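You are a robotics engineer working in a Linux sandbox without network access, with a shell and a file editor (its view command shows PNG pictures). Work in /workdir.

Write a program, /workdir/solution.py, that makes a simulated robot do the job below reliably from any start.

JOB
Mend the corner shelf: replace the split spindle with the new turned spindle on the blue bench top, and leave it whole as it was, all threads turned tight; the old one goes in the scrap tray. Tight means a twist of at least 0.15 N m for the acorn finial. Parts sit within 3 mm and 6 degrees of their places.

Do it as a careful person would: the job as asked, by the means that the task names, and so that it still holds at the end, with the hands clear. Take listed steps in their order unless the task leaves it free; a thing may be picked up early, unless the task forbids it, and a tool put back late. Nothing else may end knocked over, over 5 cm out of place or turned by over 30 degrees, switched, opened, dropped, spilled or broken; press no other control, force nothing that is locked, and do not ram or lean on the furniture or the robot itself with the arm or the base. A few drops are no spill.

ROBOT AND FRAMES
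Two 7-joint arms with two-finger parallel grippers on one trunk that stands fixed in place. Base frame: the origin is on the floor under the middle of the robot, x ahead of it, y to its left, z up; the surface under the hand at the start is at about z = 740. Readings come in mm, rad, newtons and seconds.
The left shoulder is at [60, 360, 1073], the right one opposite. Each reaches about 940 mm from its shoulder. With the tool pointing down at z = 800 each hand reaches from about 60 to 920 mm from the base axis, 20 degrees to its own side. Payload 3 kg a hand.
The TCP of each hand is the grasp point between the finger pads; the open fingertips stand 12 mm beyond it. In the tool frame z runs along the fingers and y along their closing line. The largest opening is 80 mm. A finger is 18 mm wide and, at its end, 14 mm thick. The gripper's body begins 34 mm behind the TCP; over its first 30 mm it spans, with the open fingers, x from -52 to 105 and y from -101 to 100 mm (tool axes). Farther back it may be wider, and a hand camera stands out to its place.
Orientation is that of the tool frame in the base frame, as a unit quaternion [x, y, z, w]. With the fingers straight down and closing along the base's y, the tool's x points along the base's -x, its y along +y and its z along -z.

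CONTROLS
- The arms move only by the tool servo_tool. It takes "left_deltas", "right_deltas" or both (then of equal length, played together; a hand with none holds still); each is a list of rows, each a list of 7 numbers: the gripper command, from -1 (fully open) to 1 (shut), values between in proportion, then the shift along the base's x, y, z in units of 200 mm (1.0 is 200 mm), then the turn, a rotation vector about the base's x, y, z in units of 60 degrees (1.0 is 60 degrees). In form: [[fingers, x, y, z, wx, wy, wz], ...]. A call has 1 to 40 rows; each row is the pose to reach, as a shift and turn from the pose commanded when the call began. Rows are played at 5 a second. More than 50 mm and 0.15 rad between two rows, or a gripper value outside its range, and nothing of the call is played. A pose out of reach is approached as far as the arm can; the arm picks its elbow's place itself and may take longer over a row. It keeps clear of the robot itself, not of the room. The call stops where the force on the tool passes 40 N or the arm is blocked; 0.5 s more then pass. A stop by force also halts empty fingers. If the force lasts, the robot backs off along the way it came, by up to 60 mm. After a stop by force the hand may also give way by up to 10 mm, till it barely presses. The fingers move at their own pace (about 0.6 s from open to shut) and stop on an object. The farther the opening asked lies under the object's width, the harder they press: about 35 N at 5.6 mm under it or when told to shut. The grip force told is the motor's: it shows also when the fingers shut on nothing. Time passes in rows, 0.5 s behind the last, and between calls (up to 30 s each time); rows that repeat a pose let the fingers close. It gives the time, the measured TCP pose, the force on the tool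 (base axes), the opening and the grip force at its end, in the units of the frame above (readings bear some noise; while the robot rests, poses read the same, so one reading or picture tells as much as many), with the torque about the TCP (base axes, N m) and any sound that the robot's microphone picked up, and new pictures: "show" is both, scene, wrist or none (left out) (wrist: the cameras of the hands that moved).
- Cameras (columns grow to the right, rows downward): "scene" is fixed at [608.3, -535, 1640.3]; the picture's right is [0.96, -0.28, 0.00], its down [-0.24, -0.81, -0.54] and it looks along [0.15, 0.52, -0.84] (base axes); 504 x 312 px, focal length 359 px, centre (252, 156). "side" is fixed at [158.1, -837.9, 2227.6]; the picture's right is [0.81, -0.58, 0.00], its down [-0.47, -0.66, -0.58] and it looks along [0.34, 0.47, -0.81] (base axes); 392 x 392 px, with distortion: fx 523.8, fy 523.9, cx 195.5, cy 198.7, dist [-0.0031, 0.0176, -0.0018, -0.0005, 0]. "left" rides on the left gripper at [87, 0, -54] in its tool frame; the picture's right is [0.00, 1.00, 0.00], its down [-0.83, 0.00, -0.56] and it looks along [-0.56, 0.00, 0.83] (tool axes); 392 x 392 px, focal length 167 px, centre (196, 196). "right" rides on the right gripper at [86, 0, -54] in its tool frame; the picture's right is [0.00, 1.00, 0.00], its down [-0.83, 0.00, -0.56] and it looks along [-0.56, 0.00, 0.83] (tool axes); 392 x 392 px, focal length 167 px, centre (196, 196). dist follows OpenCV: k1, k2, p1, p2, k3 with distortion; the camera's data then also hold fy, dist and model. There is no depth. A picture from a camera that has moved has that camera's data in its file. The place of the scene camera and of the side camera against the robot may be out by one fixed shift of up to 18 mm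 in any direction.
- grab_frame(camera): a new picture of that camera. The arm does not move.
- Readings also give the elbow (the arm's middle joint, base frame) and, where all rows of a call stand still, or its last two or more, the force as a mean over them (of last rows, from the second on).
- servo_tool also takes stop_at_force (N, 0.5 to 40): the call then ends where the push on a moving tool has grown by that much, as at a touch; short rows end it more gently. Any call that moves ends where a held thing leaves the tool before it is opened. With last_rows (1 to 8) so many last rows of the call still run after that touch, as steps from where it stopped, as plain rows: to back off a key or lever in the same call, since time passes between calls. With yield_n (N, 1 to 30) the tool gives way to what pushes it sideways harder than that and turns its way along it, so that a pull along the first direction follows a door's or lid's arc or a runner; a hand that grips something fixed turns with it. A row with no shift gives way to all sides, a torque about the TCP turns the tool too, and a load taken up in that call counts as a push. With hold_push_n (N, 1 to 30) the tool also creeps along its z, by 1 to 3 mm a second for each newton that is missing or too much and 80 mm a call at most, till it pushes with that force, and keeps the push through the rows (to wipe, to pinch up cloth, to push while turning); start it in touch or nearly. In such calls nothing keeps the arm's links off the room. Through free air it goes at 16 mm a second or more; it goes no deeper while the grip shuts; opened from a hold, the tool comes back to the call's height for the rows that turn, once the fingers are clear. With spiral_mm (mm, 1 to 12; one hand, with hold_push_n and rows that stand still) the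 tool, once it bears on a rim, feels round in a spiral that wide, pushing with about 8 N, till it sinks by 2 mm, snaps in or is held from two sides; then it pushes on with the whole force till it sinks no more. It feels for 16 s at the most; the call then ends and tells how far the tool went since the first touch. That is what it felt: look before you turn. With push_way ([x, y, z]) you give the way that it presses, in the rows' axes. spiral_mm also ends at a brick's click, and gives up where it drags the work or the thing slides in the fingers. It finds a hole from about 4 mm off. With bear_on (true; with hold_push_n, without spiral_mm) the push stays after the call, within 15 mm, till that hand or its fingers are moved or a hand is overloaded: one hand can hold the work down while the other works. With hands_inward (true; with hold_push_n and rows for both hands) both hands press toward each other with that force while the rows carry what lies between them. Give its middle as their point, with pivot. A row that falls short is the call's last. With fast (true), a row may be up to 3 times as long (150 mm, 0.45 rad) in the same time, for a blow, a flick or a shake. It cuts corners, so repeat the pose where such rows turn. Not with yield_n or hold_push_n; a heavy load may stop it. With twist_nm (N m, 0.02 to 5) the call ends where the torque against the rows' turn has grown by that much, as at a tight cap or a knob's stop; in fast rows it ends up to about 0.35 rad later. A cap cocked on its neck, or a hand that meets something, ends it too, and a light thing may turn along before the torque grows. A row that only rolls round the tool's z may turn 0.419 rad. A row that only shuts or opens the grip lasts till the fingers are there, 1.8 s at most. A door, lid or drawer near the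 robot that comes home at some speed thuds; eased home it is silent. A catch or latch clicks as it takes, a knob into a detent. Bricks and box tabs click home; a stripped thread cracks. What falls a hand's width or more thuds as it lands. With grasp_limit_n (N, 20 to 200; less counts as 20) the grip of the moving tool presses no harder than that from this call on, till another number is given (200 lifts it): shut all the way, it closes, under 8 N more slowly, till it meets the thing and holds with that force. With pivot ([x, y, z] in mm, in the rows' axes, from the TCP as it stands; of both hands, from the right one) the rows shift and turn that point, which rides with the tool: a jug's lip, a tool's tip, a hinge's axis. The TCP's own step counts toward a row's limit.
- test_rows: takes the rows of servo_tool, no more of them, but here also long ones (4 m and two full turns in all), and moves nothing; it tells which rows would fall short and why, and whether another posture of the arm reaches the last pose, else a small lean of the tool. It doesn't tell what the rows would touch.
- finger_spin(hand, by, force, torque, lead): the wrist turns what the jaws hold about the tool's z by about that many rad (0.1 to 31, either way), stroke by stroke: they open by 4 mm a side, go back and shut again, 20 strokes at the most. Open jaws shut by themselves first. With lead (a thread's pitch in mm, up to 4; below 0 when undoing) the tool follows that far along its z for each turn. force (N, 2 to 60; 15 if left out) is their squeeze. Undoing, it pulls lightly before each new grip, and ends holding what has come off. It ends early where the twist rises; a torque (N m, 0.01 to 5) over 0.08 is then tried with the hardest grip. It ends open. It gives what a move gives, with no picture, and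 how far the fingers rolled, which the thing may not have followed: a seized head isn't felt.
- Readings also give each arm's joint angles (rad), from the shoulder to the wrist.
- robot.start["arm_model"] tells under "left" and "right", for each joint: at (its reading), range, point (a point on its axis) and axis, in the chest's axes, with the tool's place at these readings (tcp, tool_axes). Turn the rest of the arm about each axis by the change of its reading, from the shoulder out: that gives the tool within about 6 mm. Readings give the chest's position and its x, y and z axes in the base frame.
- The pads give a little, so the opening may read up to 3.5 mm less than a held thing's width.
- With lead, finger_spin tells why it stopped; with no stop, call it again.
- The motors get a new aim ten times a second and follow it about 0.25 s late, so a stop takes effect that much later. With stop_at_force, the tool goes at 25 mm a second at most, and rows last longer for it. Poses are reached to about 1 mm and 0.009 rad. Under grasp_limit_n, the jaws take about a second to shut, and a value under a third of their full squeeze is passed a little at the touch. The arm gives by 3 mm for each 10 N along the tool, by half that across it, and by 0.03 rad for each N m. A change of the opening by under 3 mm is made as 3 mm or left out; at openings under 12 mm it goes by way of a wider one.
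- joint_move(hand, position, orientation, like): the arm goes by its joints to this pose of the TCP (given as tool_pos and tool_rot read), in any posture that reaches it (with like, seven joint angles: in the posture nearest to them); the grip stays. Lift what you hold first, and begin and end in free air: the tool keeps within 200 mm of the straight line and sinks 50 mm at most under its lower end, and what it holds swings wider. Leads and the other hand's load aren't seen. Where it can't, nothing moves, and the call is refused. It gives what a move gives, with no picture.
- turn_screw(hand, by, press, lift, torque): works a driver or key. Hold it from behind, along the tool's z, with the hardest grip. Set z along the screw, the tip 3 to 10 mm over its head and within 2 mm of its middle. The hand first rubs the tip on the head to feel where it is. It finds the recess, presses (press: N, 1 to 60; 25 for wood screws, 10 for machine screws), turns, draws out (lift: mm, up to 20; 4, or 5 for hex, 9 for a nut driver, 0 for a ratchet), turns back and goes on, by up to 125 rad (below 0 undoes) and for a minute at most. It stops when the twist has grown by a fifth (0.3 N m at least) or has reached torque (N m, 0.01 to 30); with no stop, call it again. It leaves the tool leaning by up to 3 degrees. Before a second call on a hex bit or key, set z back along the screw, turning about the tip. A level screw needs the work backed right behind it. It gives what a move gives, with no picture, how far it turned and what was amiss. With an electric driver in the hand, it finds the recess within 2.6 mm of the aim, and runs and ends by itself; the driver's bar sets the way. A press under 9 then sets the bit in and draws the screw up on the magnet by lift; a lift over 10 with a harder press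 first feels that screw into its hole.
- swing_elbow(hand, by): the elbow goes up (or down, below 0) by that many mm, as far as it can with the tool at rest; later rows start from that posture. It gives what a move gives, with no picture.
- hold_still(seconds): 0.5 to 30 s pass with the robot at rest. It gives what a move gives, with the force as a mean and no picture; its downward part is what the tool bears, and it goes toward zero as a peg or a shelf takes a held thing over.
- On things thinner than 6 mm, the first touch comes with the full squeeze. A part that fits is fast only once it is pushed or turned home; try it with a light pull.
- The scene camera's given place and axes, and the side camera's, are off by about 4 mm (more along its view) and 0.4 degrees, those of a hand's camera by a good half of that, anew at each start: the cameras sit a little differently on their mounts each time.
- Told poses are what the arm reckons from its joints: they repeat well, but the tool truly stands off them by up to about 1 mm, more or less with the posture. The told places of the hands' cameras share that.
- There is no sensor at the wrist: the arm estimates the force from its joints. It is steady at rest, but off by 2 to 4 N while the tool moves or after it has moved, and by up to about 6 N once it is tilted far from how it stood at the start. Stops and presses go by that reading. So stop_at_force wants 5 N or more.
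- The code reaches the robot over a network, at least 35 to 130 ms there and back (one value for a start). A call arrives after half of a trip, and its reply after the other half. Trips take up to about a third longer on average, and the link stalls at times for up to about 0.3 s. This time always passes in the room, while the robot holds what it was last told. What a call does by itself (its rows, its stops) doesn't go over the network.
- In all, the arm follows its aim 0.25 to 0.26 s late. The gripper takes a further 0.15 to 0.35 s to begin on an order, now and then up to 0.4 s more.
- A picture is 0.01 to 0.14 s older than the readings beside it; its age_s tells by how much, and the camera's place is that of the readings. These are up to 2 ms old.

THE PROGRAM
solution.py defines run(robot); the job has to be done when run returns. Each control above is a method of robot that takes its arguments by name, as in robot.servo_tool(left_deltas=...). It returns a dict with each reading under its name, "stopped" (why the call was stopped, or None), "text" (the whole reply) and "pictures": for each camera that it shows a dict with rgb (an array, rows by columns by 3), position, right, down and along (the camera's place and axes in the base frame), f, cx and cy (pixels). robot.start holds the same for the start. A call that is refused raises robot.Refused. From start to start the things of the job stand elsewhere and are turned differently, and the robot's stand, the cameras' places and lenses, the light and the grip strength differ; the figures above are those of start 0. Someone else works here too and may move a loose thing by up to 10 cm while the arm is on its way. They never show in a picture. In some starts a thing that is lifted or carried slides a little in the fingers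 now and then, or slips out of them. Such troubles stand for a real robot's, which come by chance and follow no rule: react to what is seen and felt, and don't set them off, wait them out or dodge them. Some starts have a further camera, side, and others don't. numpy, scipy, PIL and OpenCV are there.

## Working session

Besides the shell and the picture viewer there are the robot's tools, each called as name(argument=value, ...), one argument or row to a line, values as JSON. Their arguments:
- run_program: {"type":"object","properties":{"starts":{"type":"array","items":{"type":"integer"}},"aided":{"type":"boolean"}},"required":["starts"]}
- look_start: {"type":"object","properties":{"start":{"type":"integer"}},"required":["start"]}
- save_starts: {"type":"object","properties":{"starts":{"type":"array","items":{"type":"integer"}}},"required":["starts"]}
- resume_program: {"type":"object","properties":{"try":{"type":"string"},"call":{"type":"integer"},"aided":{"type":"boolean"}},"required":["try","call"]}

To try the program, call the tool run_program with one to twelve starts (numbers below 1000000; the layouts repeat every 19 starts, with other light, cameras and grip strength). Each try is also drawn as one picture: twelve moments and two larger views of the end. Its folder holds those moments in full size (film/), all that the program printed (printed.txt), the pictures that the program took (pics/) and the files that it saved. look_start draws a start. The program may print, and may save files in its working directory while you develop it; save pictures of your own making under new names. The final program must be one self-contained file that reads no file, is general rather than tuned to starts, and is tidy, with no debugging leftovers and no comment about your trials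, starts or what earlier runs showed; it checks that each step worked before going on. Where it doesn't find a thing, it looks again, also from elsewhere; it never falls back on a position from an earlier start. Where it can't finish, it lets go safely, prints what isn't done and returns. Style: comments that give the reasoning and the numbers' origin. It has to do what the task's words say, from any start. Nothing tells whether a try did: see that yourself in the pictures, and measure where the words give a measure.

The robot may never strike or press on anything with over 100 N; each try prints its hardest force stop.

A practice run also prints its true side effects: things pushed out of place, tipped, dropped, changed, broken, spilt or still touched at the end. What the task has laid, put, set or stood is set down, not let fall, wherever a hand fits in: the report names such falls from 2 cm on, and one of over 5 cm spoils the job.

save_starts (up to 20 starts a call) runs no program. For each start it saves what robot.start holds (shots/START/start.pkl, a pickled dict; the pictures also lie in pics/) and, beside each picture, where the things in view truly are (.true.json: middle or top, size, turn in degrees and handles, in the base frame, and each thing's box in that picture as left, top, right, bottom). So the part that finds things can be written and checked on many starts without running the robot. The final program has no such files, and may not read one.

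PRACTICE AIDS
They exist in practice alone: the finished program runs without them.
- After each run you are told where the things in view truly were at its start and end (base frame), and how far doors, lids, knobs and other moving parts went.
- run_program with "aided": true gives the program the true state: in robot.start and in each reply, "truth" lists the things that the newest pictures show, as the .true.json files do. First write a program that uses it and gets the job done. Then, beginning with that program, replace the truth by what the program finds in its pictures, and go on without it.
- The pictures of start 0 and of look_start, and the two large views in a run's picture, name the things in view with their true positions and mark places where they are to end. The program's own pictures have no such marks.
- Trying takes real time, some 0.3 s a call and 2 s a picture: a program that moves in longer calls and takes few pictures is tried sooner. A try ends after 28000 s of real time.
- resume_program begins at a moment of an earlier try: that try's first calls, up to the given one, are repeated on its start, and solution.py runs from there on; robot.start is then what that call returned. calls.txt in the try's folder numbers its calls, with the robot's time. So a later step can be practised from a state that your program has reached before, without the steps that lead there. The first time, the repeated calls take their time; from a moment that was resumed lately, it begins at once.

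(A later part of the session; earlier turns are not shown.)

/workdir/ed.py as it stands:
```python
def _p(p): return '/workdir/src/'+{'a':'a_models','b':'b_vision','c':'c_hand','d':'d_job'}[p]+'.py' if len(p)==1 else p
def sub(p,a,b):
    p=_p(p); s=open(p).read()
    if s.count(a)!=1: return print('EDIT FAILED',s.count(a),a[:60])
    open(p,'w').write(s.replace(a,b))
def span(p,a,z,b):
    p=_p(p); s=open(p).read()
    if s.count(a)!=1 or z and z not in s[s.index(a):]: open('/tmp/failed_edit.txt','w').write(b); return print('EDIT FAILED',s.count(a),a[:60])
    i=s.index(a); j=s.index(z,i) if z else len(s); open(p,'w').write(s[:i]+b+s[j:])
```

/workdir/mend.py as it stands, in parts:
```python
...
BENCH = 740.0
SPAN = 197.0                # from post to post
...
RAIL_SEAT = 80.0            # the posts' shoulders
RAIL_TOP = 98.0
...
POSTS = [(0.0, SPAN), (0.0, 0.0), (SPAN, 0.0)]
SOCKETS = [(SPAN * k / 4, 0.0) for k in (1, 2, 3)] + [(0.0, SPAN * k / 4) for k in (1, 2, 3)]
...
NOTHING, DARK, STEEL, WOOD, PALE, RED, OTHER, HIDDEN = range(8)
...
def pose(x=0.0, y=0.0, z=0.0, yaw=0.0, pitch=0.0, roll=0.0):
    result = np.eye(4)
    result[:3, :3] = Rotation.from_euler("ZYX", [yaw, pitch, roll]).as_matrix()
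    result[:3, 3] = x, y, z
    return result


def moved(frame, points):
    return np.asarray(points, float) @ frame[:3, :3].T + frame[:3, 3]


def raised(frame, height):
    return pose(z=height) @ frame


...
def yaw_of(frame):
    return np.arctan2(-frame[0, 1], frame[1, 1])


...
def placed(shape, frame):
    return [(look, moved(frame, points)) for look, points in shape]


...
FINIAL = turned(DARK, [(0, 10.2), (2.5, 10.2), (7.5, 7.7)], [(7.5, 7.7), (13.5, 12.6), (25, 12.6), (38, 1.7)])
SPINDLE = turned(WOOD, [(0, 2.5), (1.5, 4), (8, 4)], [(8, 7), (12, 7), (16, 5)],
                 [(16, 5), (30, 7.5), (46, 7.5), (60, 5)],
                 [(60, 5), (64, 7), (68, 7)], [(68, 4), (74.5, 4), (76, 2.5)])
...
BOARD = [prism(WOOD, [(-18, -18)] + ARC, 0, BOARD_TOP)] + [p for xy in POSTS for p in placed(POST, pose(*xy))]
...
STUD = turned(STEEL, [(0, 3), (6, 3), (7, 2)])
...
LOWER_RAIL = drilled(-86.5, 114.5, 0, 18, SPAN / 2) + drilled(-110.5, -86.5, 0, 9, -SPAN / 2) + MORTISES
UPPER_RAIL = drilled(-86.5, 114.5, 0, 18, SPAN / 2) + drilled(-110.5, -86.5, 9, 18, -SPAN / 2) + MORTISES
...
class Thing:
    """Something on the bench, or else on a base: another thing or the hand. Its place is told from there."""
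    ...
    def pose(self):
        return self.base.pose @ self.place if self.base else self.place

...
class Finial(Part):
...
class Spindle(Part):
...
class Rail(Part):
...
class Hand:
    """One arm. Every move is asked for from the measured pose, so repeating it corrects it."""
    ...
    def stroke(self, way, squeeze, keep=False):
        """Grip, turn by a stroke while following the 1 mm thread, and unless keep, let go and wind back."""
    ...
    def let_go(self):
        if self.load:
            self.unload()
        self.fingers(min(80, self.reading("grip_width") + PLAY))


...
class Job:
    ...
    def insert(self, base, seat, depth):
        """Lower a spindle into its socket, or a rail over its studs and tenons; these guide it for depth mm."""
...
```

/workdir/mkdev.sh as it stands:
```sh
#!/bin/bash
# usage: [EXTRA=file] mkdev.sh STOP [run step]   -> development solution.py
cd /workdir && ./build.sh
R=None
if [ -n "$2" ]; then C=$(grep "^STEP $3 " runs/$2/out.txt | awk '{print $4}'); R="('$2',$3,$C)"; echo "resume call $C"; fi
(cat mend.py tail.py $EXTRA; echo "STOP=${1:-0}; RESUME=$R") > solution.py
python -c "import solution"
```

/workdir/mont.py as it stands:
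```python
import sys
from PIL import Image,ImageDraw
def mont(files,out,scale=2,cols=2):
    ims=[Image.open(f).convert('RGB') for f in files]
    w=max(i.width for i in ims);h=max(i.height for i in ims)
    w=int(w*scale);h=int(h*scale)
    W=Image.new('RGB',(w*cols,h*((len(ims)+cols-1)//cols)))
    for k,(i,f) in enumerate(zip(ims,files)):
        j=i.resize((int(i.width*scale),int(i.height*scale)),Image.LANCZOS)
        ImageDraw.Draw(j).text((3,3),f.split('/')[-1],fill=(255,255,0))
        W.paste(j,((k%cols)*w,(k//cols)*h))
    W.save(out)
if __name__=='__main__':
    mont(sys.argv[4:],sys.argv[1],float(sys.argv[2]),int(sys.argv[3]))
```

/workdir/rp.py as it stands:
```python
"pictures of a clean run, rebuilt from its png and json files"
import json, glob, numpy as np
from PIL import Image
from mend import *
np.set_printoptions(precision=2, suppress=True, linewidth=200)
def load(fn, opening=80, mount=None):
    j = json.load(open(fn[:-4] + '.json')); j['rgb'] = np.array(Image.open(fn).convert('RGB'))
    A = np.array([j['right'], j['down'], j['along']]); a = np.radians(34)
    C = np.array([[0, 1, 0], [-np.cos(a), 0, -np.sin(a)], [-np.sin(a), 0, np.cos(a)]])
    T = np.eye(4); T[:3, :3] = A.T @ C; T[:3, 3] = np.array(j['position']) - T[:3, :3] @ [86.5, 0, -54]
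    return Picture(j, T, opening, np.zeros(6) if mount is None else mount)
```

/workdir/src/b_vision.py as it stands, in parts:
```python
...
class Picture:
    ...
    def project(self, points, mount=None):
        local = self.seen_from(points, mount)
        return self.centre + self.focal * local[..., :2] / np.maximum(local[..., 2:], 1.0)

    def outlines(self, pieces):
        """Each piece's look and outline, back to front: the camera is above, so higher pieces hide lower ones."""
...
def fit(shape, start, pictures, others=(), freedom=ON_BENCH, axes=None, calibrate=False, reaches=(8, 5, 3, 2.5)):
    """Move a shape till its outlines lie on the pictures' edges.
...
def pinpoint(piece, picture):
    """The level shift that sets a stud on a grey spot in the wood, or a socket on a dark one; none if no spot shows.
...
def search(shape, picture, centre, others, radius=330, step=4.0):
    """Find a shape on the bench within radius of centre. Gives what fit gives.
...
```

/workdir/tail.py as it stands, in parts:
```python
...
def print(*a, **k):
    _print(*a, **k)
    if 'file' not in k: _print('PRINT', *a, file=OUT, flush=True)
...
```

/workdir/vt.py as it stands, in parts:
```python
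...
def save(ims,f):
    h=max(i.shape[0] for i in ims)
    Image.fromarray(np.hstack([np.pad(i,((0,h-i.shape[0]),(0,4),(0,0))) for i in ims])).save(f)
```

View /workdir/runs/046_start326/film.png

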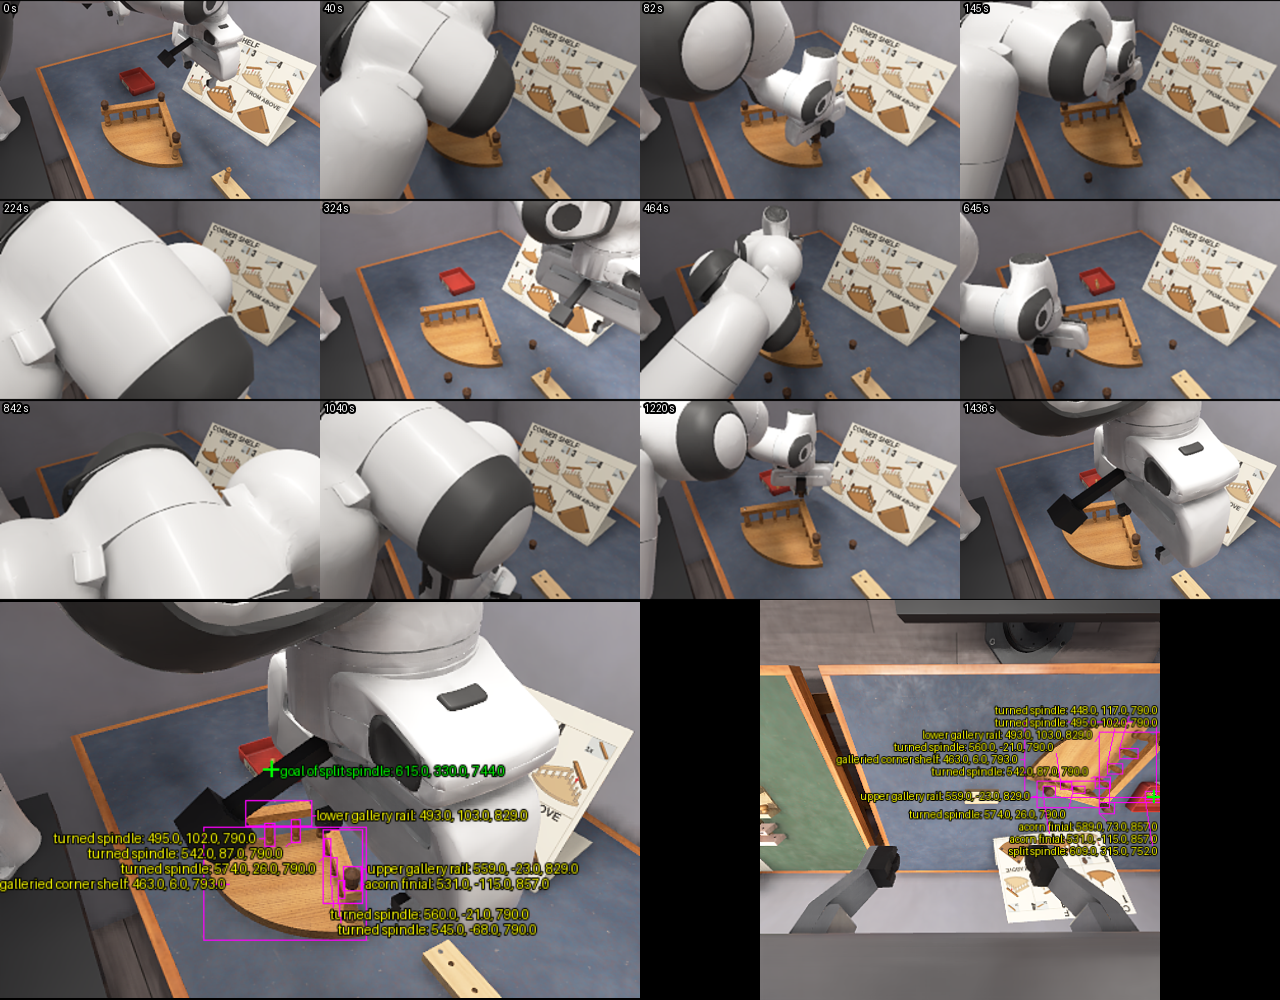

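```bash
cd /workdir && md5sum solution.py final_v2.py; P=runs/046_start326/pics; Q=runs/046_start317/pics; python mont.py pics/m1.png 1 4 $P/480_right.png $P/488_right.png $P/501_right.png $P/509_right.png $P/515_right.png $P/532_right.png $P/625_right.png $P/632_right.png $Q/035_right.png $Q/059_right.png $Q/066_right.png $Q/072_right.png
```

```text
96eb00b87db24b66d56027b158342e4f  solution.py
96eb00b87db24b66d56027b158342e4f  final_v2.py
```

View /workdir/pics/m1.png

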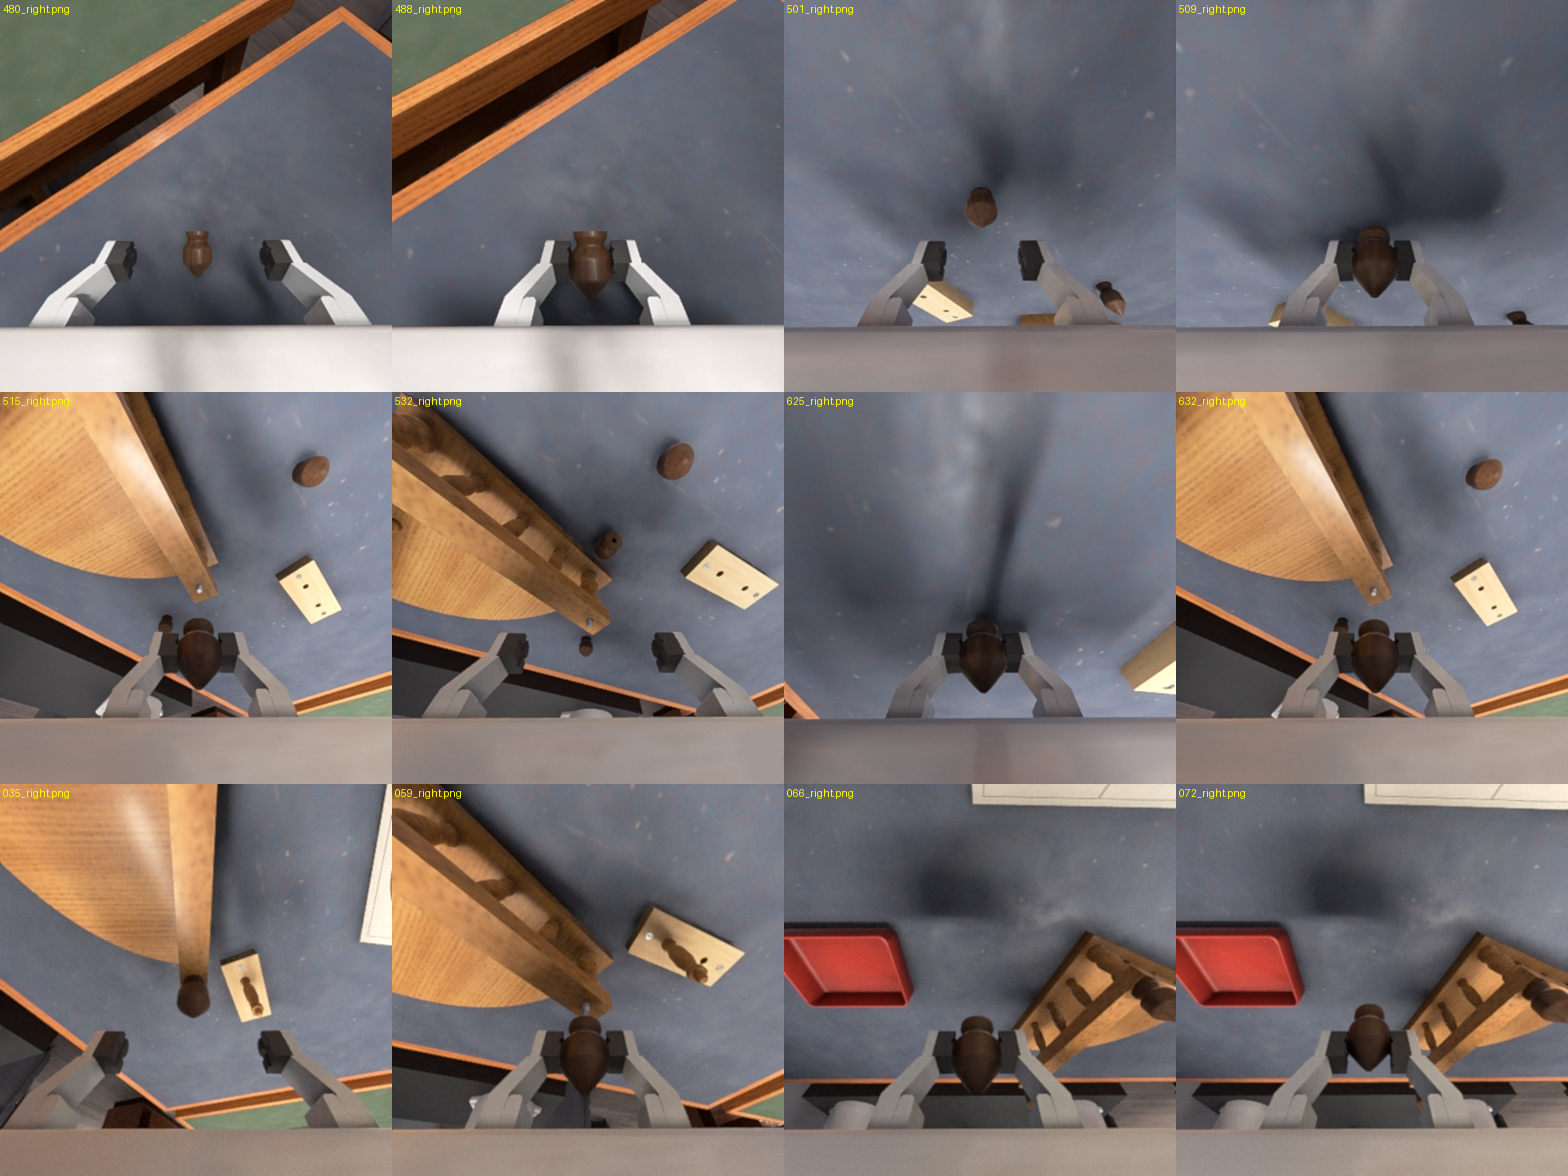

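```bash
cd /workdir && (cat mend.py; cat <<'EOF'

def run(robot):
    np.set_printoptions(precision=1, suppress=True)
    def rep(tag, r):
        p = np.array(r['right_tool_pos'])
        print(tag, p, r['right_ft_force'], r['right_wrist_torque'], r['right_grip_width'], (r['stopped'] or '')[:40])
        t = robot.grab_frame(camera='right').get('truth') or []
        for x in t:
            if 'upper' in x['name'] or 'galleried' in x['name'] or 'acorn' in x['name'] and np.linalg.norm(p - x['centre']) < 130: print('   ', x['name'], x.get('centre'), x.get('yaw'), x.get('tilt'), x.get('foot_top_z'))
    rep('start', robot.start)
    h = Hand(robot, 'right'); h.opening = 0
    h.stroke(-1, 20, keep=True); rep('stroke', h.reply)
EOF
) > solution.py
```

```text
(no output)
```

resume_program(
  try="046_start326",
  call=469,
  aided=true,
)

```text
start 326: the program ran to its end; ended at 902 s after 3 calls; force stops 0; side effects: gallery finial3 is still touched; picture: runs/047_start326/film.png
truly, at the start (base frame, mm): galleried corner shelf middle [466.0, 11.0, 793.0], turned 163.0 degrees; turned spindle middle [546.0, 92.0, 790.0], turned 163.0 degrees; turned spindle middle [615.0, -260.0, 789.0], turned -90.0 degrees; turned spindle middle [452.0, 122.0, 790.0], turned 163.0 degrees; turned spindle middle [578.0, 31.0, 790.0], turned 163.0 degrees; turned spindle middle [564.0, -16.0, 790.0], turned 163.0 degrees; turned spindle middle [549.0, -63.0, 790.0], turned 163.0 degrees; lower gallery rail middle [497.0, 108.0, 829.0], turned 163.0 degrees; upper gallery rail middle [563.0, -18.0, 829.0], turned -107.0 degrees; acorn finial middle [593.0, 78.0, 857.0], turned 163.0 degrees; acorn finial middle [405.0, 136.0, 857.0], turned 163.0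 degrees; acorn finial middle [535.0, -110.0, 857.0], turned 163.0 degrees; split spindle middle [499.0, 107.0, 790.0], turned 163.0 degrees; scrap tray top [615.0, 330.0, 744.0], turned -90.0 degrees; scrap tray middle [615.0, 330.0, 757.0], turned -90.0 degrees; shelf leaflet middle [896.0, 5.0, 873.0], turned -80.0 degrees
truly, at the end (base frame, mm): galleried corner shelf middle [465.0, 10.0, 793.0], turned 163.0 degrees; turned spindle middle [543.0, 91.0, 790.0], turned 163.0 degrees; turned spindle middle [496.0, 105.0, 790.0], turned -70.0 degrees; turned spindle middle [449.0, 120.0, 790.0], turned 164.0 degrees; turned spindle middle [576.0, 30.0, 790.0], turned 163.0 degrees; turned spindle middle [562.0, -17.0, 790.0], turned 163.0 degrees; turned spindle middle [548.0, -64.0, 790.0], turned 163.0 degrees; lower gallery rail middle [494.0, 106.0, 829.0], turned 163.0 degrees; upper gallery rail middle [562.0, -19.0, 829.0], turned -107.0 degrees; acorn finial middle [399.0, -175.0, 759.0], turned 51.0 degrees; acorn finial middle [675.0, -126.0, 759.0], turned 77.0 degrees; acorn finial middle [532.0, -113.0, 864.0], turned 14.0 degrees; split spindle middle [609.0, 315.0, 752.0], turned 160.0 degrees; scrap tray top [615.0, 330.0, 744.0], turned -90.0 degrees; shelf leaflet middle [896.0, 5.0, 873.0], turned -80.0 degrees
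start [ 532.  -113.   865.4] [0.2, -1.0, 1.7] [-0.03, 0.23, 0.11] 24.1 stopped in row 9 (right hand): the force
    galleried corner shelf [465.0, 10.0, 793.0] 163.0 0 [740.0, 845.0]
    upper gallery rail [562.0, -19.0, 829.0] -107.0 0 [820.0, 838.0]
    acorn finial [532.0, -113.0, 864.0] -38.0 1 [845.0, 883.0]
stroke [ 532.1 -112.9  865.4] [0.1, -1.8, 2.5] [0.1, 0.21, -0.24] 24.1 
    galleried corner shelf [465.0, 10.0, 793.0] 163.0 0 [740.0, 845.0]
    upper gallery rail [562.0, -19.0, 829.0] -107.0 0 [820.0, 838.0]
    acorn finial [532.0, -113.0, 864.0] 14.0 1 [845.0, 883.0]
```

```bash
cd /workdir && sed -i '$d' solution.py && tail -3 solution.py
```

```text
            if 'upper' in x['name'] or 'galleried' in x['name'] or 'acorn' in x['name'] and np.linalg.norm(p - x['centre']) < 130: print('   ', x['name'], x.get('centre'), x.get('yaw'), x.get('tilt'), x.get('foot_top_z'))
    rep('start', robot.start)
    h = Hand(robot, 'right'); h.opening = 0
```

resume_program(
  try="046_start326",
  call=464,
  aided=true,
)

```text
start 326: the program ran to its end; ended at 892 s after 1 calls; force stops 0; side effects: gallery finial3 is still touched; picture: runs/048_start326/film.png
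truly, at the start (base frame, mm): galleried corner shelf middle [466.0, 11.0, 793.0], turned 163.0 degrees; turned spindle middle [546.0, 92.0, 790.0], turned 163.0 degrees; turned spindle middle [615.0, -260.0, 789.0], turned -90.0 degrees; turned spindle middle [452.0, 122.0, 790.0], turned 163.0 degrees; turned spindle middle [578.0, 31.0, 790.0], turned 163.0 degrees; turned spindle middle [564.0, -16.0, 790.0], turned 163.0 degrees; turned spindle middle [549.0, -63.0, 790.0], turned 163.0 degrees; lower gallery rail middle [497.0, 108.0, 829.0], turned 163.0 degrees; upper gallery rail middle [563.0, -18.0, 829.0], turned -107.0 degrees; acorn finial middle [593.0, 78.0, 857.0], turned 163.0 degrees; acorn finial middle [405.0, 136.0, 857.0], turned 163.0 degrees; acorn finial middle [535.0, -110.0, 857.0], turned 163.0 degrees; split spindle middle [499.0, 107.0, 790.0], turned 163.0 degrees; scrap tray top [615.0, 330.0, 744.0], turned -90.0 degrees; scrap tray middle [615.0, 330.0, 757.0], turned -90.0 degrees; shelf leaflet middle [896.0, 5.0, 873.0], turned -80.0 degrees
truly, at the end (base frame, mm): galleried corner shelf middle [465.0, 10.0, 793.0], turned 163.0 degrees; turned spindle middle [543.0, 91.0, 790.0], turned 163.0 degrees; turned spindle middle [496.0, 105.0, 790.0], turned -70.0 degrees; turned spindle middle [449.0, 120.0, 790.0], turned 164.0 degrees; turned spindle middle [576.0, 30.0, 790.0], turned 163.0 degrees; turned spindle middle [562.0, -17.0, 790.0], turned 163.0 degrees; turned spindle middle [548.0, -64.0, 790.0], turned 163.0 degrees; lower gallery rail middle [494.0, 106.0, 829.0], turned 163.0 degrees; upper gallery rail middle [562.0, -19.0, 829.0], turned -107.0 degrees; acorn finial middle [399.0, -175.0, 759.0], turned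 51.0 degrees; acorn finial middle [675.0, -126.0, 759.0], turned 77.0 degrees; acorn finial middle [531.0, -112.0, 905.0], turned -59.0 degrees; split spindle middle [609.0, 315.0, 752.0], turned 160.0 degrees; scrap tray top [615.0, 330.0, 744.0], turned -90.0 degrees; shelf leaflet middle [896.0, 5.0, 873.0], turned -80.0 degrees
start [ 531.1 -111.6  906.3] [0.5, -1.0, 1.0] [0.04, 0.07, -0.16] 24.1 
    galleried corner shelf [465.0, 10.0, 793.0] 163.0 0 [740.0, 845.0]
    upper gallery rail [562.0, -19.0, 829.0] -107.0 0 [820.0, 838.0]
    acorn finial [531.0, -112.0, 905.0] -59.0 1 [886.0, 924.0]
```

```bash
cd /workdir && cp solution.py /tmp/probe.py && cp final_v2.py solution.py
```

```text
(no output)
```

```bash
cd /workdir && cat > /tmp/t.py <<'EOF'
import sys; sys.path.insert(0,'/workdir')
from rp import *
D='runs/046_start326/pics/'
F=sorted(glob.glob(D+'*_right.png'))
pos=[json.load(open(f[:-4]+'.json'))['position'] for f in F]
print([(f[-13:-10],round(p[2])) for f,p in zip(F,pos)][:16])
shelf=Thing('shelf',BOARD,None,pose(593,78,740,np.radians(163)))
sp=[Spindle('s',SPINDLE,shelf,pose(*xy,12)) for xy in SOCKETS]
lo=Rail('l',LOWER_RAIL,shelf,pose(SPAN/2,0,RAIL_SEAT)); up=Rail('u',UPPER_RAIL,shelf,pose(0,SPAN/2,RAIL_SEAT,np.pi/2))
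fi=[Finial('f',FINIAL,shelf,pose(*xy,RAIL_TOP)) for xy in POSTS]
body=lambda ts: BOARD+[p for t in ts for p in placed(t.shape,t.place)]
mount=np.zeros(6)
cal=[f for f,p in zip(F,pos) if p[2]<1000][:4]
pl,m=fit(body(sp+[lo,up]+fi),shelf.pose,[load(f,mount=mount) for f in cal],calibrate=True); shelf.place=pl; print(cal[0],pl[:3,3],np.degrees(yaw_of(pl)),m,mount*[1,1,1,1e3,1e3,1e3])
print('stud by calibration',moved(pl,(0,SPAN,105)))
tiles=[]
for n in (515,632):
    p=load(D+'%d_right.png'%n,24,mount)
    held=p.tool@pose(z=19.5,pitch=np.pi)
    hid=[(HIDDEN,q) for _,q in placed(FINIAL,held)]
    W,m=fit(body(sp+[lo,up]),pose(-1,-1)@pl,[p],hid)
    mark=placed(STUD,W@fi[0].seat)[0]
    s=pinpoint(mark,p)
    H,hm=fit(FINIAL,held,[p],placed(body(sp+[lo,up]),W),np.array([0.3,1,2,0,0.015,0])/2,p.tool@pose(pitch=np.pi),reaches=(4,4,3,2.5))
    print(n,'tool',p.tool[:3,3],'fit',round(m,2),moved(W,(0,SPAN,105)),'pin',s[:2,3],'->',moved(s@W,(0,SPAN,105)),'foot',H[:3,3],round(hm,2),'cam',p.position)
    c=p.project(moved(W,(0,SPAN,102))).round().astype(int); k=16; r=20
    im=cv2.resize(p.rgb[c[1]-r:c[1]+r,c[0]-r:c[0]+r].astype(np.uint8),None,fx=k,fy=k,interpolation=cv2.INTER_CUBIC)
    for T,col in ((W,(0,0,255)),(s@W,(0,255,0))):
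        for _,o in p.outlines(placed(STUD,T@fi[0].seat)):
            cv2.polylines(im,[((p.project(o)-c+r+0.5)*k).astype(np.int32)],True,col,1)
    tiles.append(im)
Image.fromarray(np.hstack(tiles)).save('pics/m1.png')
EOF
python /tmp/t.py
```

```text
[('000', 1140), ('004', 1194), ('007', 1194), ('009', 1194), ('012', 1194), ('014', 1195), ('017', 1193), ('019', 1194), ('022', 1194), ('025', 954), ('028', 954), ('030', 964), ('033', 964), ('037', 960), ('065', 930), ('070', 962)]
runs/046_start326/pics/025_right.png [592.49  77.87 740.  ] 162.78636689357896 0.9491320145337101 [ 1.25 -1.07  3.21  0.11 -0.55 -4.96]
stud by calibration [ 534.19 -110.3   845.  ]
515 tool [ 529.92 -112.42  906.8 ] fit 1.0 [ 533.12 -111.48  845.  ] pin [ 0.4 -0.4] -> [ 533.52 -111.88  845.  ] foot [ 530.03 -112.58  885.25] 0.91 cam [588.7 -48.2 959.9]
632 tool [ 532.29 -112.37  905.41] fit 0.99 [ 533.34 -111.42  845.  ] pin [ 0.2 -0.4] -> [ 533.54 -111.82  845.  ] foot [ 532.39 -112.23  884.77] 0.65 cam [591.  -48.9 959.5]
```

View /workdir/pics/m1.png

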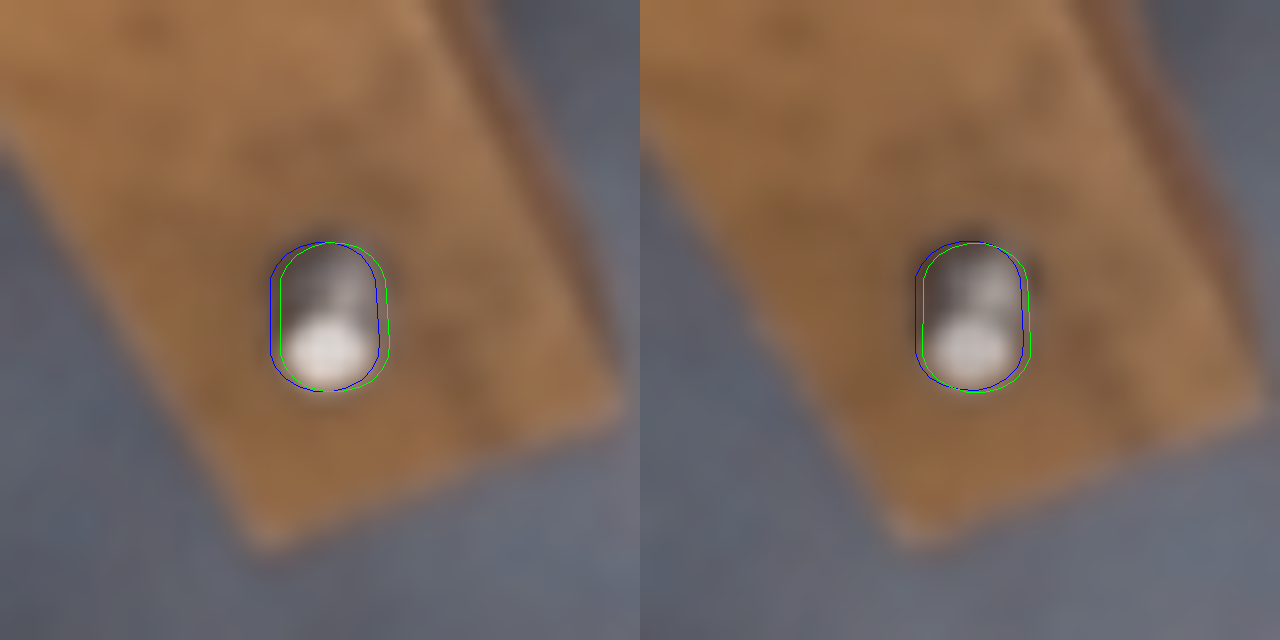

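```bash
cd /workdir && for f in $(grep -l "finial slipped" runs/03[0-9]*/out.txt | tail -3); do echo == $f; grep -E "slipped|acorn|^STEP|hunt" $f | grep -v "^ *\." | awk '/slipped/{p=1} p' | cut -c1-170 | head -32; done; grep -n "def set_down" -A10 src_v1/d_job.py
```

```text
== runs/036_start249/out.txt
PRINT Trying to take off the corner finial: the corner finial slipped out of the fingers
  fit@142  acorn 0.99 [ 499.56 -174.68  740.05  158.24] err (array([-1.39,  0.25,  0.05]), 'tilt', 0.3, 0) 
  hunt@142 corner finial 0.28 [ 384.66 -304.13  847.66  156.41] err (array([-108.89, -144.75,   96.52]), 'tilt', 65.6, 0) 7s
  fit@150  acorn 0.95 [ 499.69 -174.27  740.05  155.15] err (array([-1.27,  0.65,  0.05]), 'tilt', 0.3, 0) 
  hunt@150 corner finial 0.93 [ 424.83 -121.39  738.54 -133.5 ] err (array([-2.6 ,  0.52, -1.58]), 'tilt', 6.5, 0) 6s
  fit@158  acorn 1.0 [ 500.47 -174.63  740.05  158.06] err (array([-0.49,  0.3 ,  0.05]), 'tilt', 0.3, 0) 
  hunt@158 corner finial 1.0 [ 425.78 -123.8   739.72  149.97] err (array([-1.41,  0.1 , -0.29]), 'tilt', 0.6, 0) 6s
  fit@166  acorn 0.99 [ 425.23 -123.87  739.72  147.52] err (array([-1.96,  0.05, -0.29]), 'tilt', 0.6, 0) 
  fit@168  acorn 0.99 [ 425.88 -123.84  739.72  149.05] err (array([-1.32,  0.07, -0.29]), 'tilt', 0.6, 0) 
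  inhand@176 acorn finial [ 1.   0.5 -0. ] tilt 0
  fit@176 held acorn 0.96 [ 0.19 -0.84 19.16] err (array([-1.5 ,  0.64, -0.16]), 'tilt', 0.2, 0) 
  inhand@181 acorn finial [ 0.8  0.  -0. ] tilt 1
  fit@181 held acorn 0.94 [ 0.09 -0.41 19.27] err (array([-0.83,  0.41, -0.27]), 'tilt', 0.3, 1) 
STEP 5 call 184 real 399: take off the third finial
  inhand@205 acorn finial [-0.2 -0.1  0.7] tilt 0
  fit@205 held acorn 0.94 [-0.17 -0.45 19.38] err (array([-0.03,  0.4 ,  0.32]), 'tilt', 0.3, 0) 
  inhand@208 acorn finial [0.3 0.2 0.3] tilt 1
  fit@208 held acorn 1.0 [-0.32 -0.7  19.08] err (array([-0.49,  0.9 ,  0.22]), 'tilt', 0.2, 1) 
STEP 6 call 211 real 511: take off the upper rail
STEP 7 call 235 real 578: take off the lower rail
STEP 8 call 255 real 621: put the split spindle in the tray
STEP 9 call 281 real 659: fit the new spindle
STEP 10 call 305 real 687: fit the lower rail
  fit@323  acorn 0.98 [ 499.75 -174.76  740.05  160.  ] err (array([-1.2 ,  0.17,  0.05]), 'tilt', 0.3, 0) 
  fit@323  acorn 0.99 [ 473.79 -249.74  740.02  122.19] err (array([-1.22,  0.3 ,  0.02]), 'tilt', 0.1, 0) 
  fit@323  acorn 0.99 [ 423.52 -124.68  740.06  164.16] err (array([-1.5 ,  0.2 ,  0.06]), 'tilt', 0.3, 0) 
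  hunt@323 lower rail 0.9 [ 481.2  -353.61  740.78  150.3 ] err (array([-0.61,  0.25,  0.77]), 'tilt', 0.9, 0) 14s
STEP 11 call 353 real 783: fit the upper rail
STEP 12 call 392 real 896: fit the first finial
  fit@396  acorn 0.99 [ 500.28 -175.12  740.05  161.78] err (array([-0.67, -0.19,  0.05]), 'tilt', 0.3, 0) 
  fit@398  acorn 0.98 [ 500.55 -175.41  740.05  158.85] err (array([-0.41, -0.48,  0.05]), 'tilt', 0.3, 0) 
  inhand@406 acorn finial [-0.7 -0.1  0.1] tilt 0
== runs/037_start241/out.txt
PRINT Trying to fit the corner finial: the corner finial slipped out of the fingers
  hunt@336 corner finial 0.95 [ 594.48 -595.38  753.04  -36.75] err (array([-0.86,  0.83,  0.13]), 'tilt', 89.7, 90) 8s
  hunt@344 corner finial 1.0 [ 594.29 -595.69  753.11  144.11] err (array([-1.11,  0.43, -0.11]), 'tilt', 90.7, 90) 7s
  fit@352  acorn 0.95 [ 594.03 -595.76  753.11  144.25] err (array([-1.4 ,  0.33, -0.11]), 'tilt', 90.7, 90) 
  fit@354  acorn 1.0 [ 594.92 -595.63  753.11  144.44] err (array([-0.54,  0.41, -0.11]), 'tilt', 90.7, 90) 
  inhand@362 acorn finial [-0.  -0.3  1.3] tilt 90
  fit@362 held acorn 0.42 [17.79  0.47  1.38] err (array([-1.28,  0.53, -0.37]), 'tilt', 90.8, 90) 
  fit@362 held acorn 0.41 [22.86 -1.74 -2.57] err (array([ 3.43, -2.39,  3.58]), 'tilt', 90.7, 90) 
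  fit@362 held acorn 0.52 [21.88  0.4  -0.56] err (array([ 1.11, -2.8 ,  1.57]), 'tilt', 90.7, 90) 
  fit@362 held acorn 0.41 [17.74  0.66  1.36] err (array([-1.47,  0.46, -0.36]), 'tilt', 90.8, 90) 
  fit@362 held acorn 0.34 [16.71 -2.89  3.36] err (array([ 0.86,  3.33, -2.39]), 'tilt', 90.8, 90) 
  fit@362 held acorn 0.35 [14.56 -3.39  5.4 ] err (array([ 0.05,  5.38, -4.42]), 'tilt', 90.8, 90) 
  fit@362 held acorn 0.24 [13.92 -0.9   7.42] err (array([-2.38,  4.49, -6.42]), 'tilt', 90.8, 90) 
  fit@362 held acorn 0.11 [19.91  2.41  9.44] err (array([-1.71, -2.32, -8.45]), 'tilt', 90.8, 90) 
  fit@362 held acorn 0.11 [17.6   1.85 11.43] err (array([ -2.57,  -0.1 , -10.41]), 'tilt', 90.7, 90) 
  fit@362 held acorn 0.08 [19.43  0.08 13.41] err (array([ -0.08,  -0.6 , -12.42]), 'tilt', 90.8, 90) 
  inhand@367 acorn finial [ 1.  -0.8  1. ] tilt 89
  fit@367 held acorn 0.51 [18.37  0.64  1.38] err (array([-1.43,  1.65, -0.66]), 'tilt', 89.9, 89) 
  fit@367 held acorn 0.41 [15.97 -1.38 -2.61] err (array([0.59, 3.98, 3.27]), 'tilt', 90.2, 89) 
  fit@367 held acorn 0.48 [21.95  0.46 -0.52] err (array([-1.27, -1.96,  1.15]), 'tilt', 90.0, 89) 
  fit@367 held acorn 0.52 [18.45  0.89  1.34] err (array([-1.69,  1.58, -0.61]), 'tilt', 89.9, 89) 
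  fit@367 held acorn 0.24 [17.22 -0.3   3.34] err (array([-0.49,  2.84, -2.59]), 'tilt', 89.9, 89) 
  fit@367 held acorn 0.28 [15.17 -1.7   5.37] err (array([ 0.92,  4.92, -4.6 ]), 'tilt', 89.9, 89) 
  fit@367 held acorn 0.36 [12.56 -3.36  7.44] err (array([ 2.57,  7.55, -6.64]), 'tilt', 90.0, 89) 
  fit@367 held acorn 0.15 [16.94  0.34  9.37] err (array([-1.13,  3.22, -8.62]), 'tilt', 89.9, 89) 
  fit@367 held acorn 0.06 [15.86  0.3  11.39] err (array([ -1.09,   4.34, -10.62]), 'tilt', 89.9, 89) 
  fit@367 held acorn 0.08 [20.32 -0.16 13.4 ] err (array([ -0.64,  -0.09, -12.74]), 'tilt', 90.0, 89) 
  fit@373  acorn 0.98 [ 452.32 -569.32  752.53  107.59] err (array([-0.42,  0.79, -0.4 ]), 'tilt', 89.8, 90) 
  fit@375  acorn 0.97 [ 452.09 -569.44  752.53  108.31] err (array([-0.87,  0.6 , -0.4 ]), 'tilt', 89.8, 90) 
  fit@377  acorn 1.0 [ 452.31 -568.99  752.53  108.26] err (array([-0.64,  1.05, -0.4 ]), 'tilt', 89.8, 90) 
  inhand@385 acorn finial [-2.7  0.3  3.5] tilt 90
  fit@385 held acorn 0.98 [ 9.26  0.46 17.58] err (array([-0.34,  0.48, -0.63]), 'tilt', 89.8, 90) 
234:    def set_down(self, hand, target):
235-        """Lower the load till it touches, and let go."""
236-        hand.go(raised(target, 12), 20)
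237-        if hand.feel_down(target[2, 3] - 1.5, 2) > target[2, 3] + 5:
238-            raise Failed(f"something is in the way of the {hand.load.name}")
239-        hand.fingers(hand.unload().width + 22)
240-
241-    def free_spots(self, hand):
242-        """Poses of the hand that stand its load on bare bench, nearest to the shelf first."""
243-        thing, points = hand.load, self.obstacles()
244-        ends = np.array([(x, 0, 0) for x in (np.linspace(-110, 110, 12) if thing in self.rails else [0])])
```

```bash
cd /workdir && grep -E "slipped|acorn|^STEP|hunt" runs/037_start241/out.txt | grep -v "^ *\." | awk '/@385/{p=1} p' | cut -c1-170 | head -24; echo; echo "believed tilt (3..25 deg) of loose parts that truly stand upright:"; grep -E "fit@[0-9]+  (acorn|rail)" runs/0[23]*/out.txt | python -c "
import sys,re
seen=set()
for l in sys.stdin:
    m=re.search(r\"'tilt', ([\d.]+), (\d+)\",l)
    if m and 3<float(m[1])<25 and int(m[2])<2:
        k=(l.split('/')[1],l.split()[2],m[1])
        if k not in seen: seen.add(k); print(k)
"
```

```text
  inhand@385 acorn finial [-2.7  0.3  3.5] tilt 90
  fit@385 held acorn 0.98 [ 9.26  0.46 17.58] err (array([-0.34,  0.48, -0.63]), 'tilt', 89.8, 90) 
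  inhand@389 acorn finial [-2.5 -0.1  4. ] tilt 11
  fit@389 held acorn 0.86 [ 9.58  0.46 17.94] err (array([-0.81,  0.19,  0.49]), 'tilt', 10.6, 11) 
  fit@395  acorn 0.98 [ 450.97 -552.62  741.94  130.58] err (array([-1.18,  0.28,  1.59]), 'tilt', 11.0, 0) 
  fit@397  acorn 0.79 [ 451.17 -552.4   741.94  131.06] err (array([-1.01,  0.48,  1.59]), 'tilt', 11.0, 0) 
  inhand@405 acorn finial [0.4 0.2 2.1] tilt 0
  fit@405 held acorn 0.57 [ 3.54 -0.24 20.35] err (array([0.22, 0.59, 0.42]), 'tilt', 10.8, 0) 
  fit@405 held acorn 0.55 [ 4.09  0.72 19.6 ] err (array([-0.3 , -0.42,  1.18]), 'tilt', 10.6, 0) 
  fit@405 held acorn 0.58 [ 3.75  0.87 20.03] err (array([-0.6 , -0.2 ,  0.75]), 'tilt', 10.6, 0) 
  fit@405 held acorn 0.57 [ 3.43 -0.2  20.48] err (array([0.16, 0.61, 0.3 ]), 'tilt', 10.6, 0) 
  fit@405 held acorn 0.63 [ 2.97 -0.01 20.96] err (array([-0.2 ,  0.86, -0.16]), 'tilt', 10.4, 0) 
  fit@405 held acorn 0.77 [ 2.49  0.27 21.39] err (array([-0.63,  1.06, -0.58]), 'tilt', 10.1, 0) 
  fit@405 held acorn 0.8 [ 2.13  0.34 21.7 ] err (array([-0.86,  1.32, -0.89]), 'tilt', 10.1, 0) 
  fit@405 held acorn 0.85 [ 1.83  0.37 21.95] err (array([-1.05,  1.58, -1.14]), 'tilt', 10.1, 0) 
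  fit@405 held acorn 0.09 [ 3.29  0.43 29.04] err (array([-0.48,  0.47, -8.27]), 'tilt', 10.9, 0) 
  fit@405 held acorn 0.07 [ 3.14  0.35 30.25] err (array([-0.49,  0.63, -9.49]), 'tilt', 10.9, 0) 
  inhand@412 acorn finial [ 0.7 -0.5  2.5] tilt 0
  fit@412 held acorn 0.88 [ 1.86 -0.5  22.32] err (array([-1.75, -1.17, -1.1 ]), 'tilt', 10.0, 0) 
  fit@427  acorn 0.87 [ 637.59 -205.2   837.93  158.26] err (array([-0.41, -0.2 , -0.07]), 'tilt', 0.0, 0) 
  fit@427  acorn 0.27 [ 638.03 -203.25  846.18  158.26] err (array([0.03, 1.75, 8.18]), 'tilt', 0.0, 0) 
STEP 14 call 427 real 1242: fit the third finial
  fit@430  acorn 0.99 [574.03 -24.43 740.06 121.93] err (array([-0.99,  0.46,  0.06]), 'tilt', 0.4, 0) 
  fit@432  acorn 0.99 [574.24 -24.34 740.06 120.44] err (array([-0.79,  0.54,  0.06]), 'tilt', 0.4, 0) 

believed tilt (3..25 deg) of loose parts that truly stand upright:
('023_start41', 'acorn', '12.1')
('023_start41', 'acorn', '11.6')
('024_start53', 'acorn', '11.9')
('025_start51', 'acorn', '11.5')
('025_start51', 'acorn', '11.8')
('025_start51', 'acorn', '12.5')
('025_start51', 'acorn', '10.7')
('025_start51', 'acorn', '11.2')
('025_start51', 'rail', '3.3')
('026_start0', 'acorn', '11.8')
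('027_start0', 'acorn', '11.5')
('036_start215', 'rail', '3.6')
('037_start241', 'acorn', '11.0')
```

```bash
cd /workdir && python - <<'EOF'
from ed import sub
sub('d','''        hand.let_go()
        part.place = raised(part.place, BENCH''','''        hand.let_go()
        if part.place[2, 2] > 0.9:      # what is nearly upright rocks on to its foot
            part.place = pose(*moved(part.place, (0, 0, part.hold)), yaw_of(part.place))
        part.place = raised(part.place, BENCH''')
EOF
cat stress.py | head -50; ./mkdev.sh 0
```

```text
# ---- forced drops (development only)
import os, zlib
_play, _lift = Hand.play, Job.lift
ARM = dict(dist=None, done=set(), rng=None)
WHICH = range(3, 15)
SEED = 0
def lift(self, part, least):
    if ARM['rng'] is None: ARM['rng'] = np.random.default_rng(zlib.crc32(str(self.shelf.pose.round()).encode()) + SEED)
    if K in WHICH and K not in ARM['done']:
        ARM['done'].add(K)
        ARM['dist'] = ARM['rng'].uniform(25, 130) if K <= 8 else ARM['rng'].uniform(30, 380)
        log('ARMED', K, ARM['dist'])
    else: ARM['dist'] = None
    _lift(self, part, least)
Job.lift = lift
def play(self, rows, **options):
    if self.load and ARM['dist'] is not None and not options:
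        d = np.cumsum(np.linalg.norm(np.diff([np.zeros(3)] + [np.array(r[1], float) for r in rows], axis=0), axis=1))
        if d[-1] > ARM['dist']:
            k = int(np.searchsorted(d, ARM['dist'])); ARM['dist'] = None
            w = self.reading('grip_width') + 8
            _play(self, rows[:k + 1] + [(w, *r[1:]) for r in (rows[k:] + [rows[-1]] * 3)[:1]] * 4)
            log('FORCED DROP', self.load.name, self.pose[:3, 3])
            self.fingers(0)
            return None
        ARM['dist'] -= d[-1]
    return _play(self, rows, **options)
Hand.play = play
```

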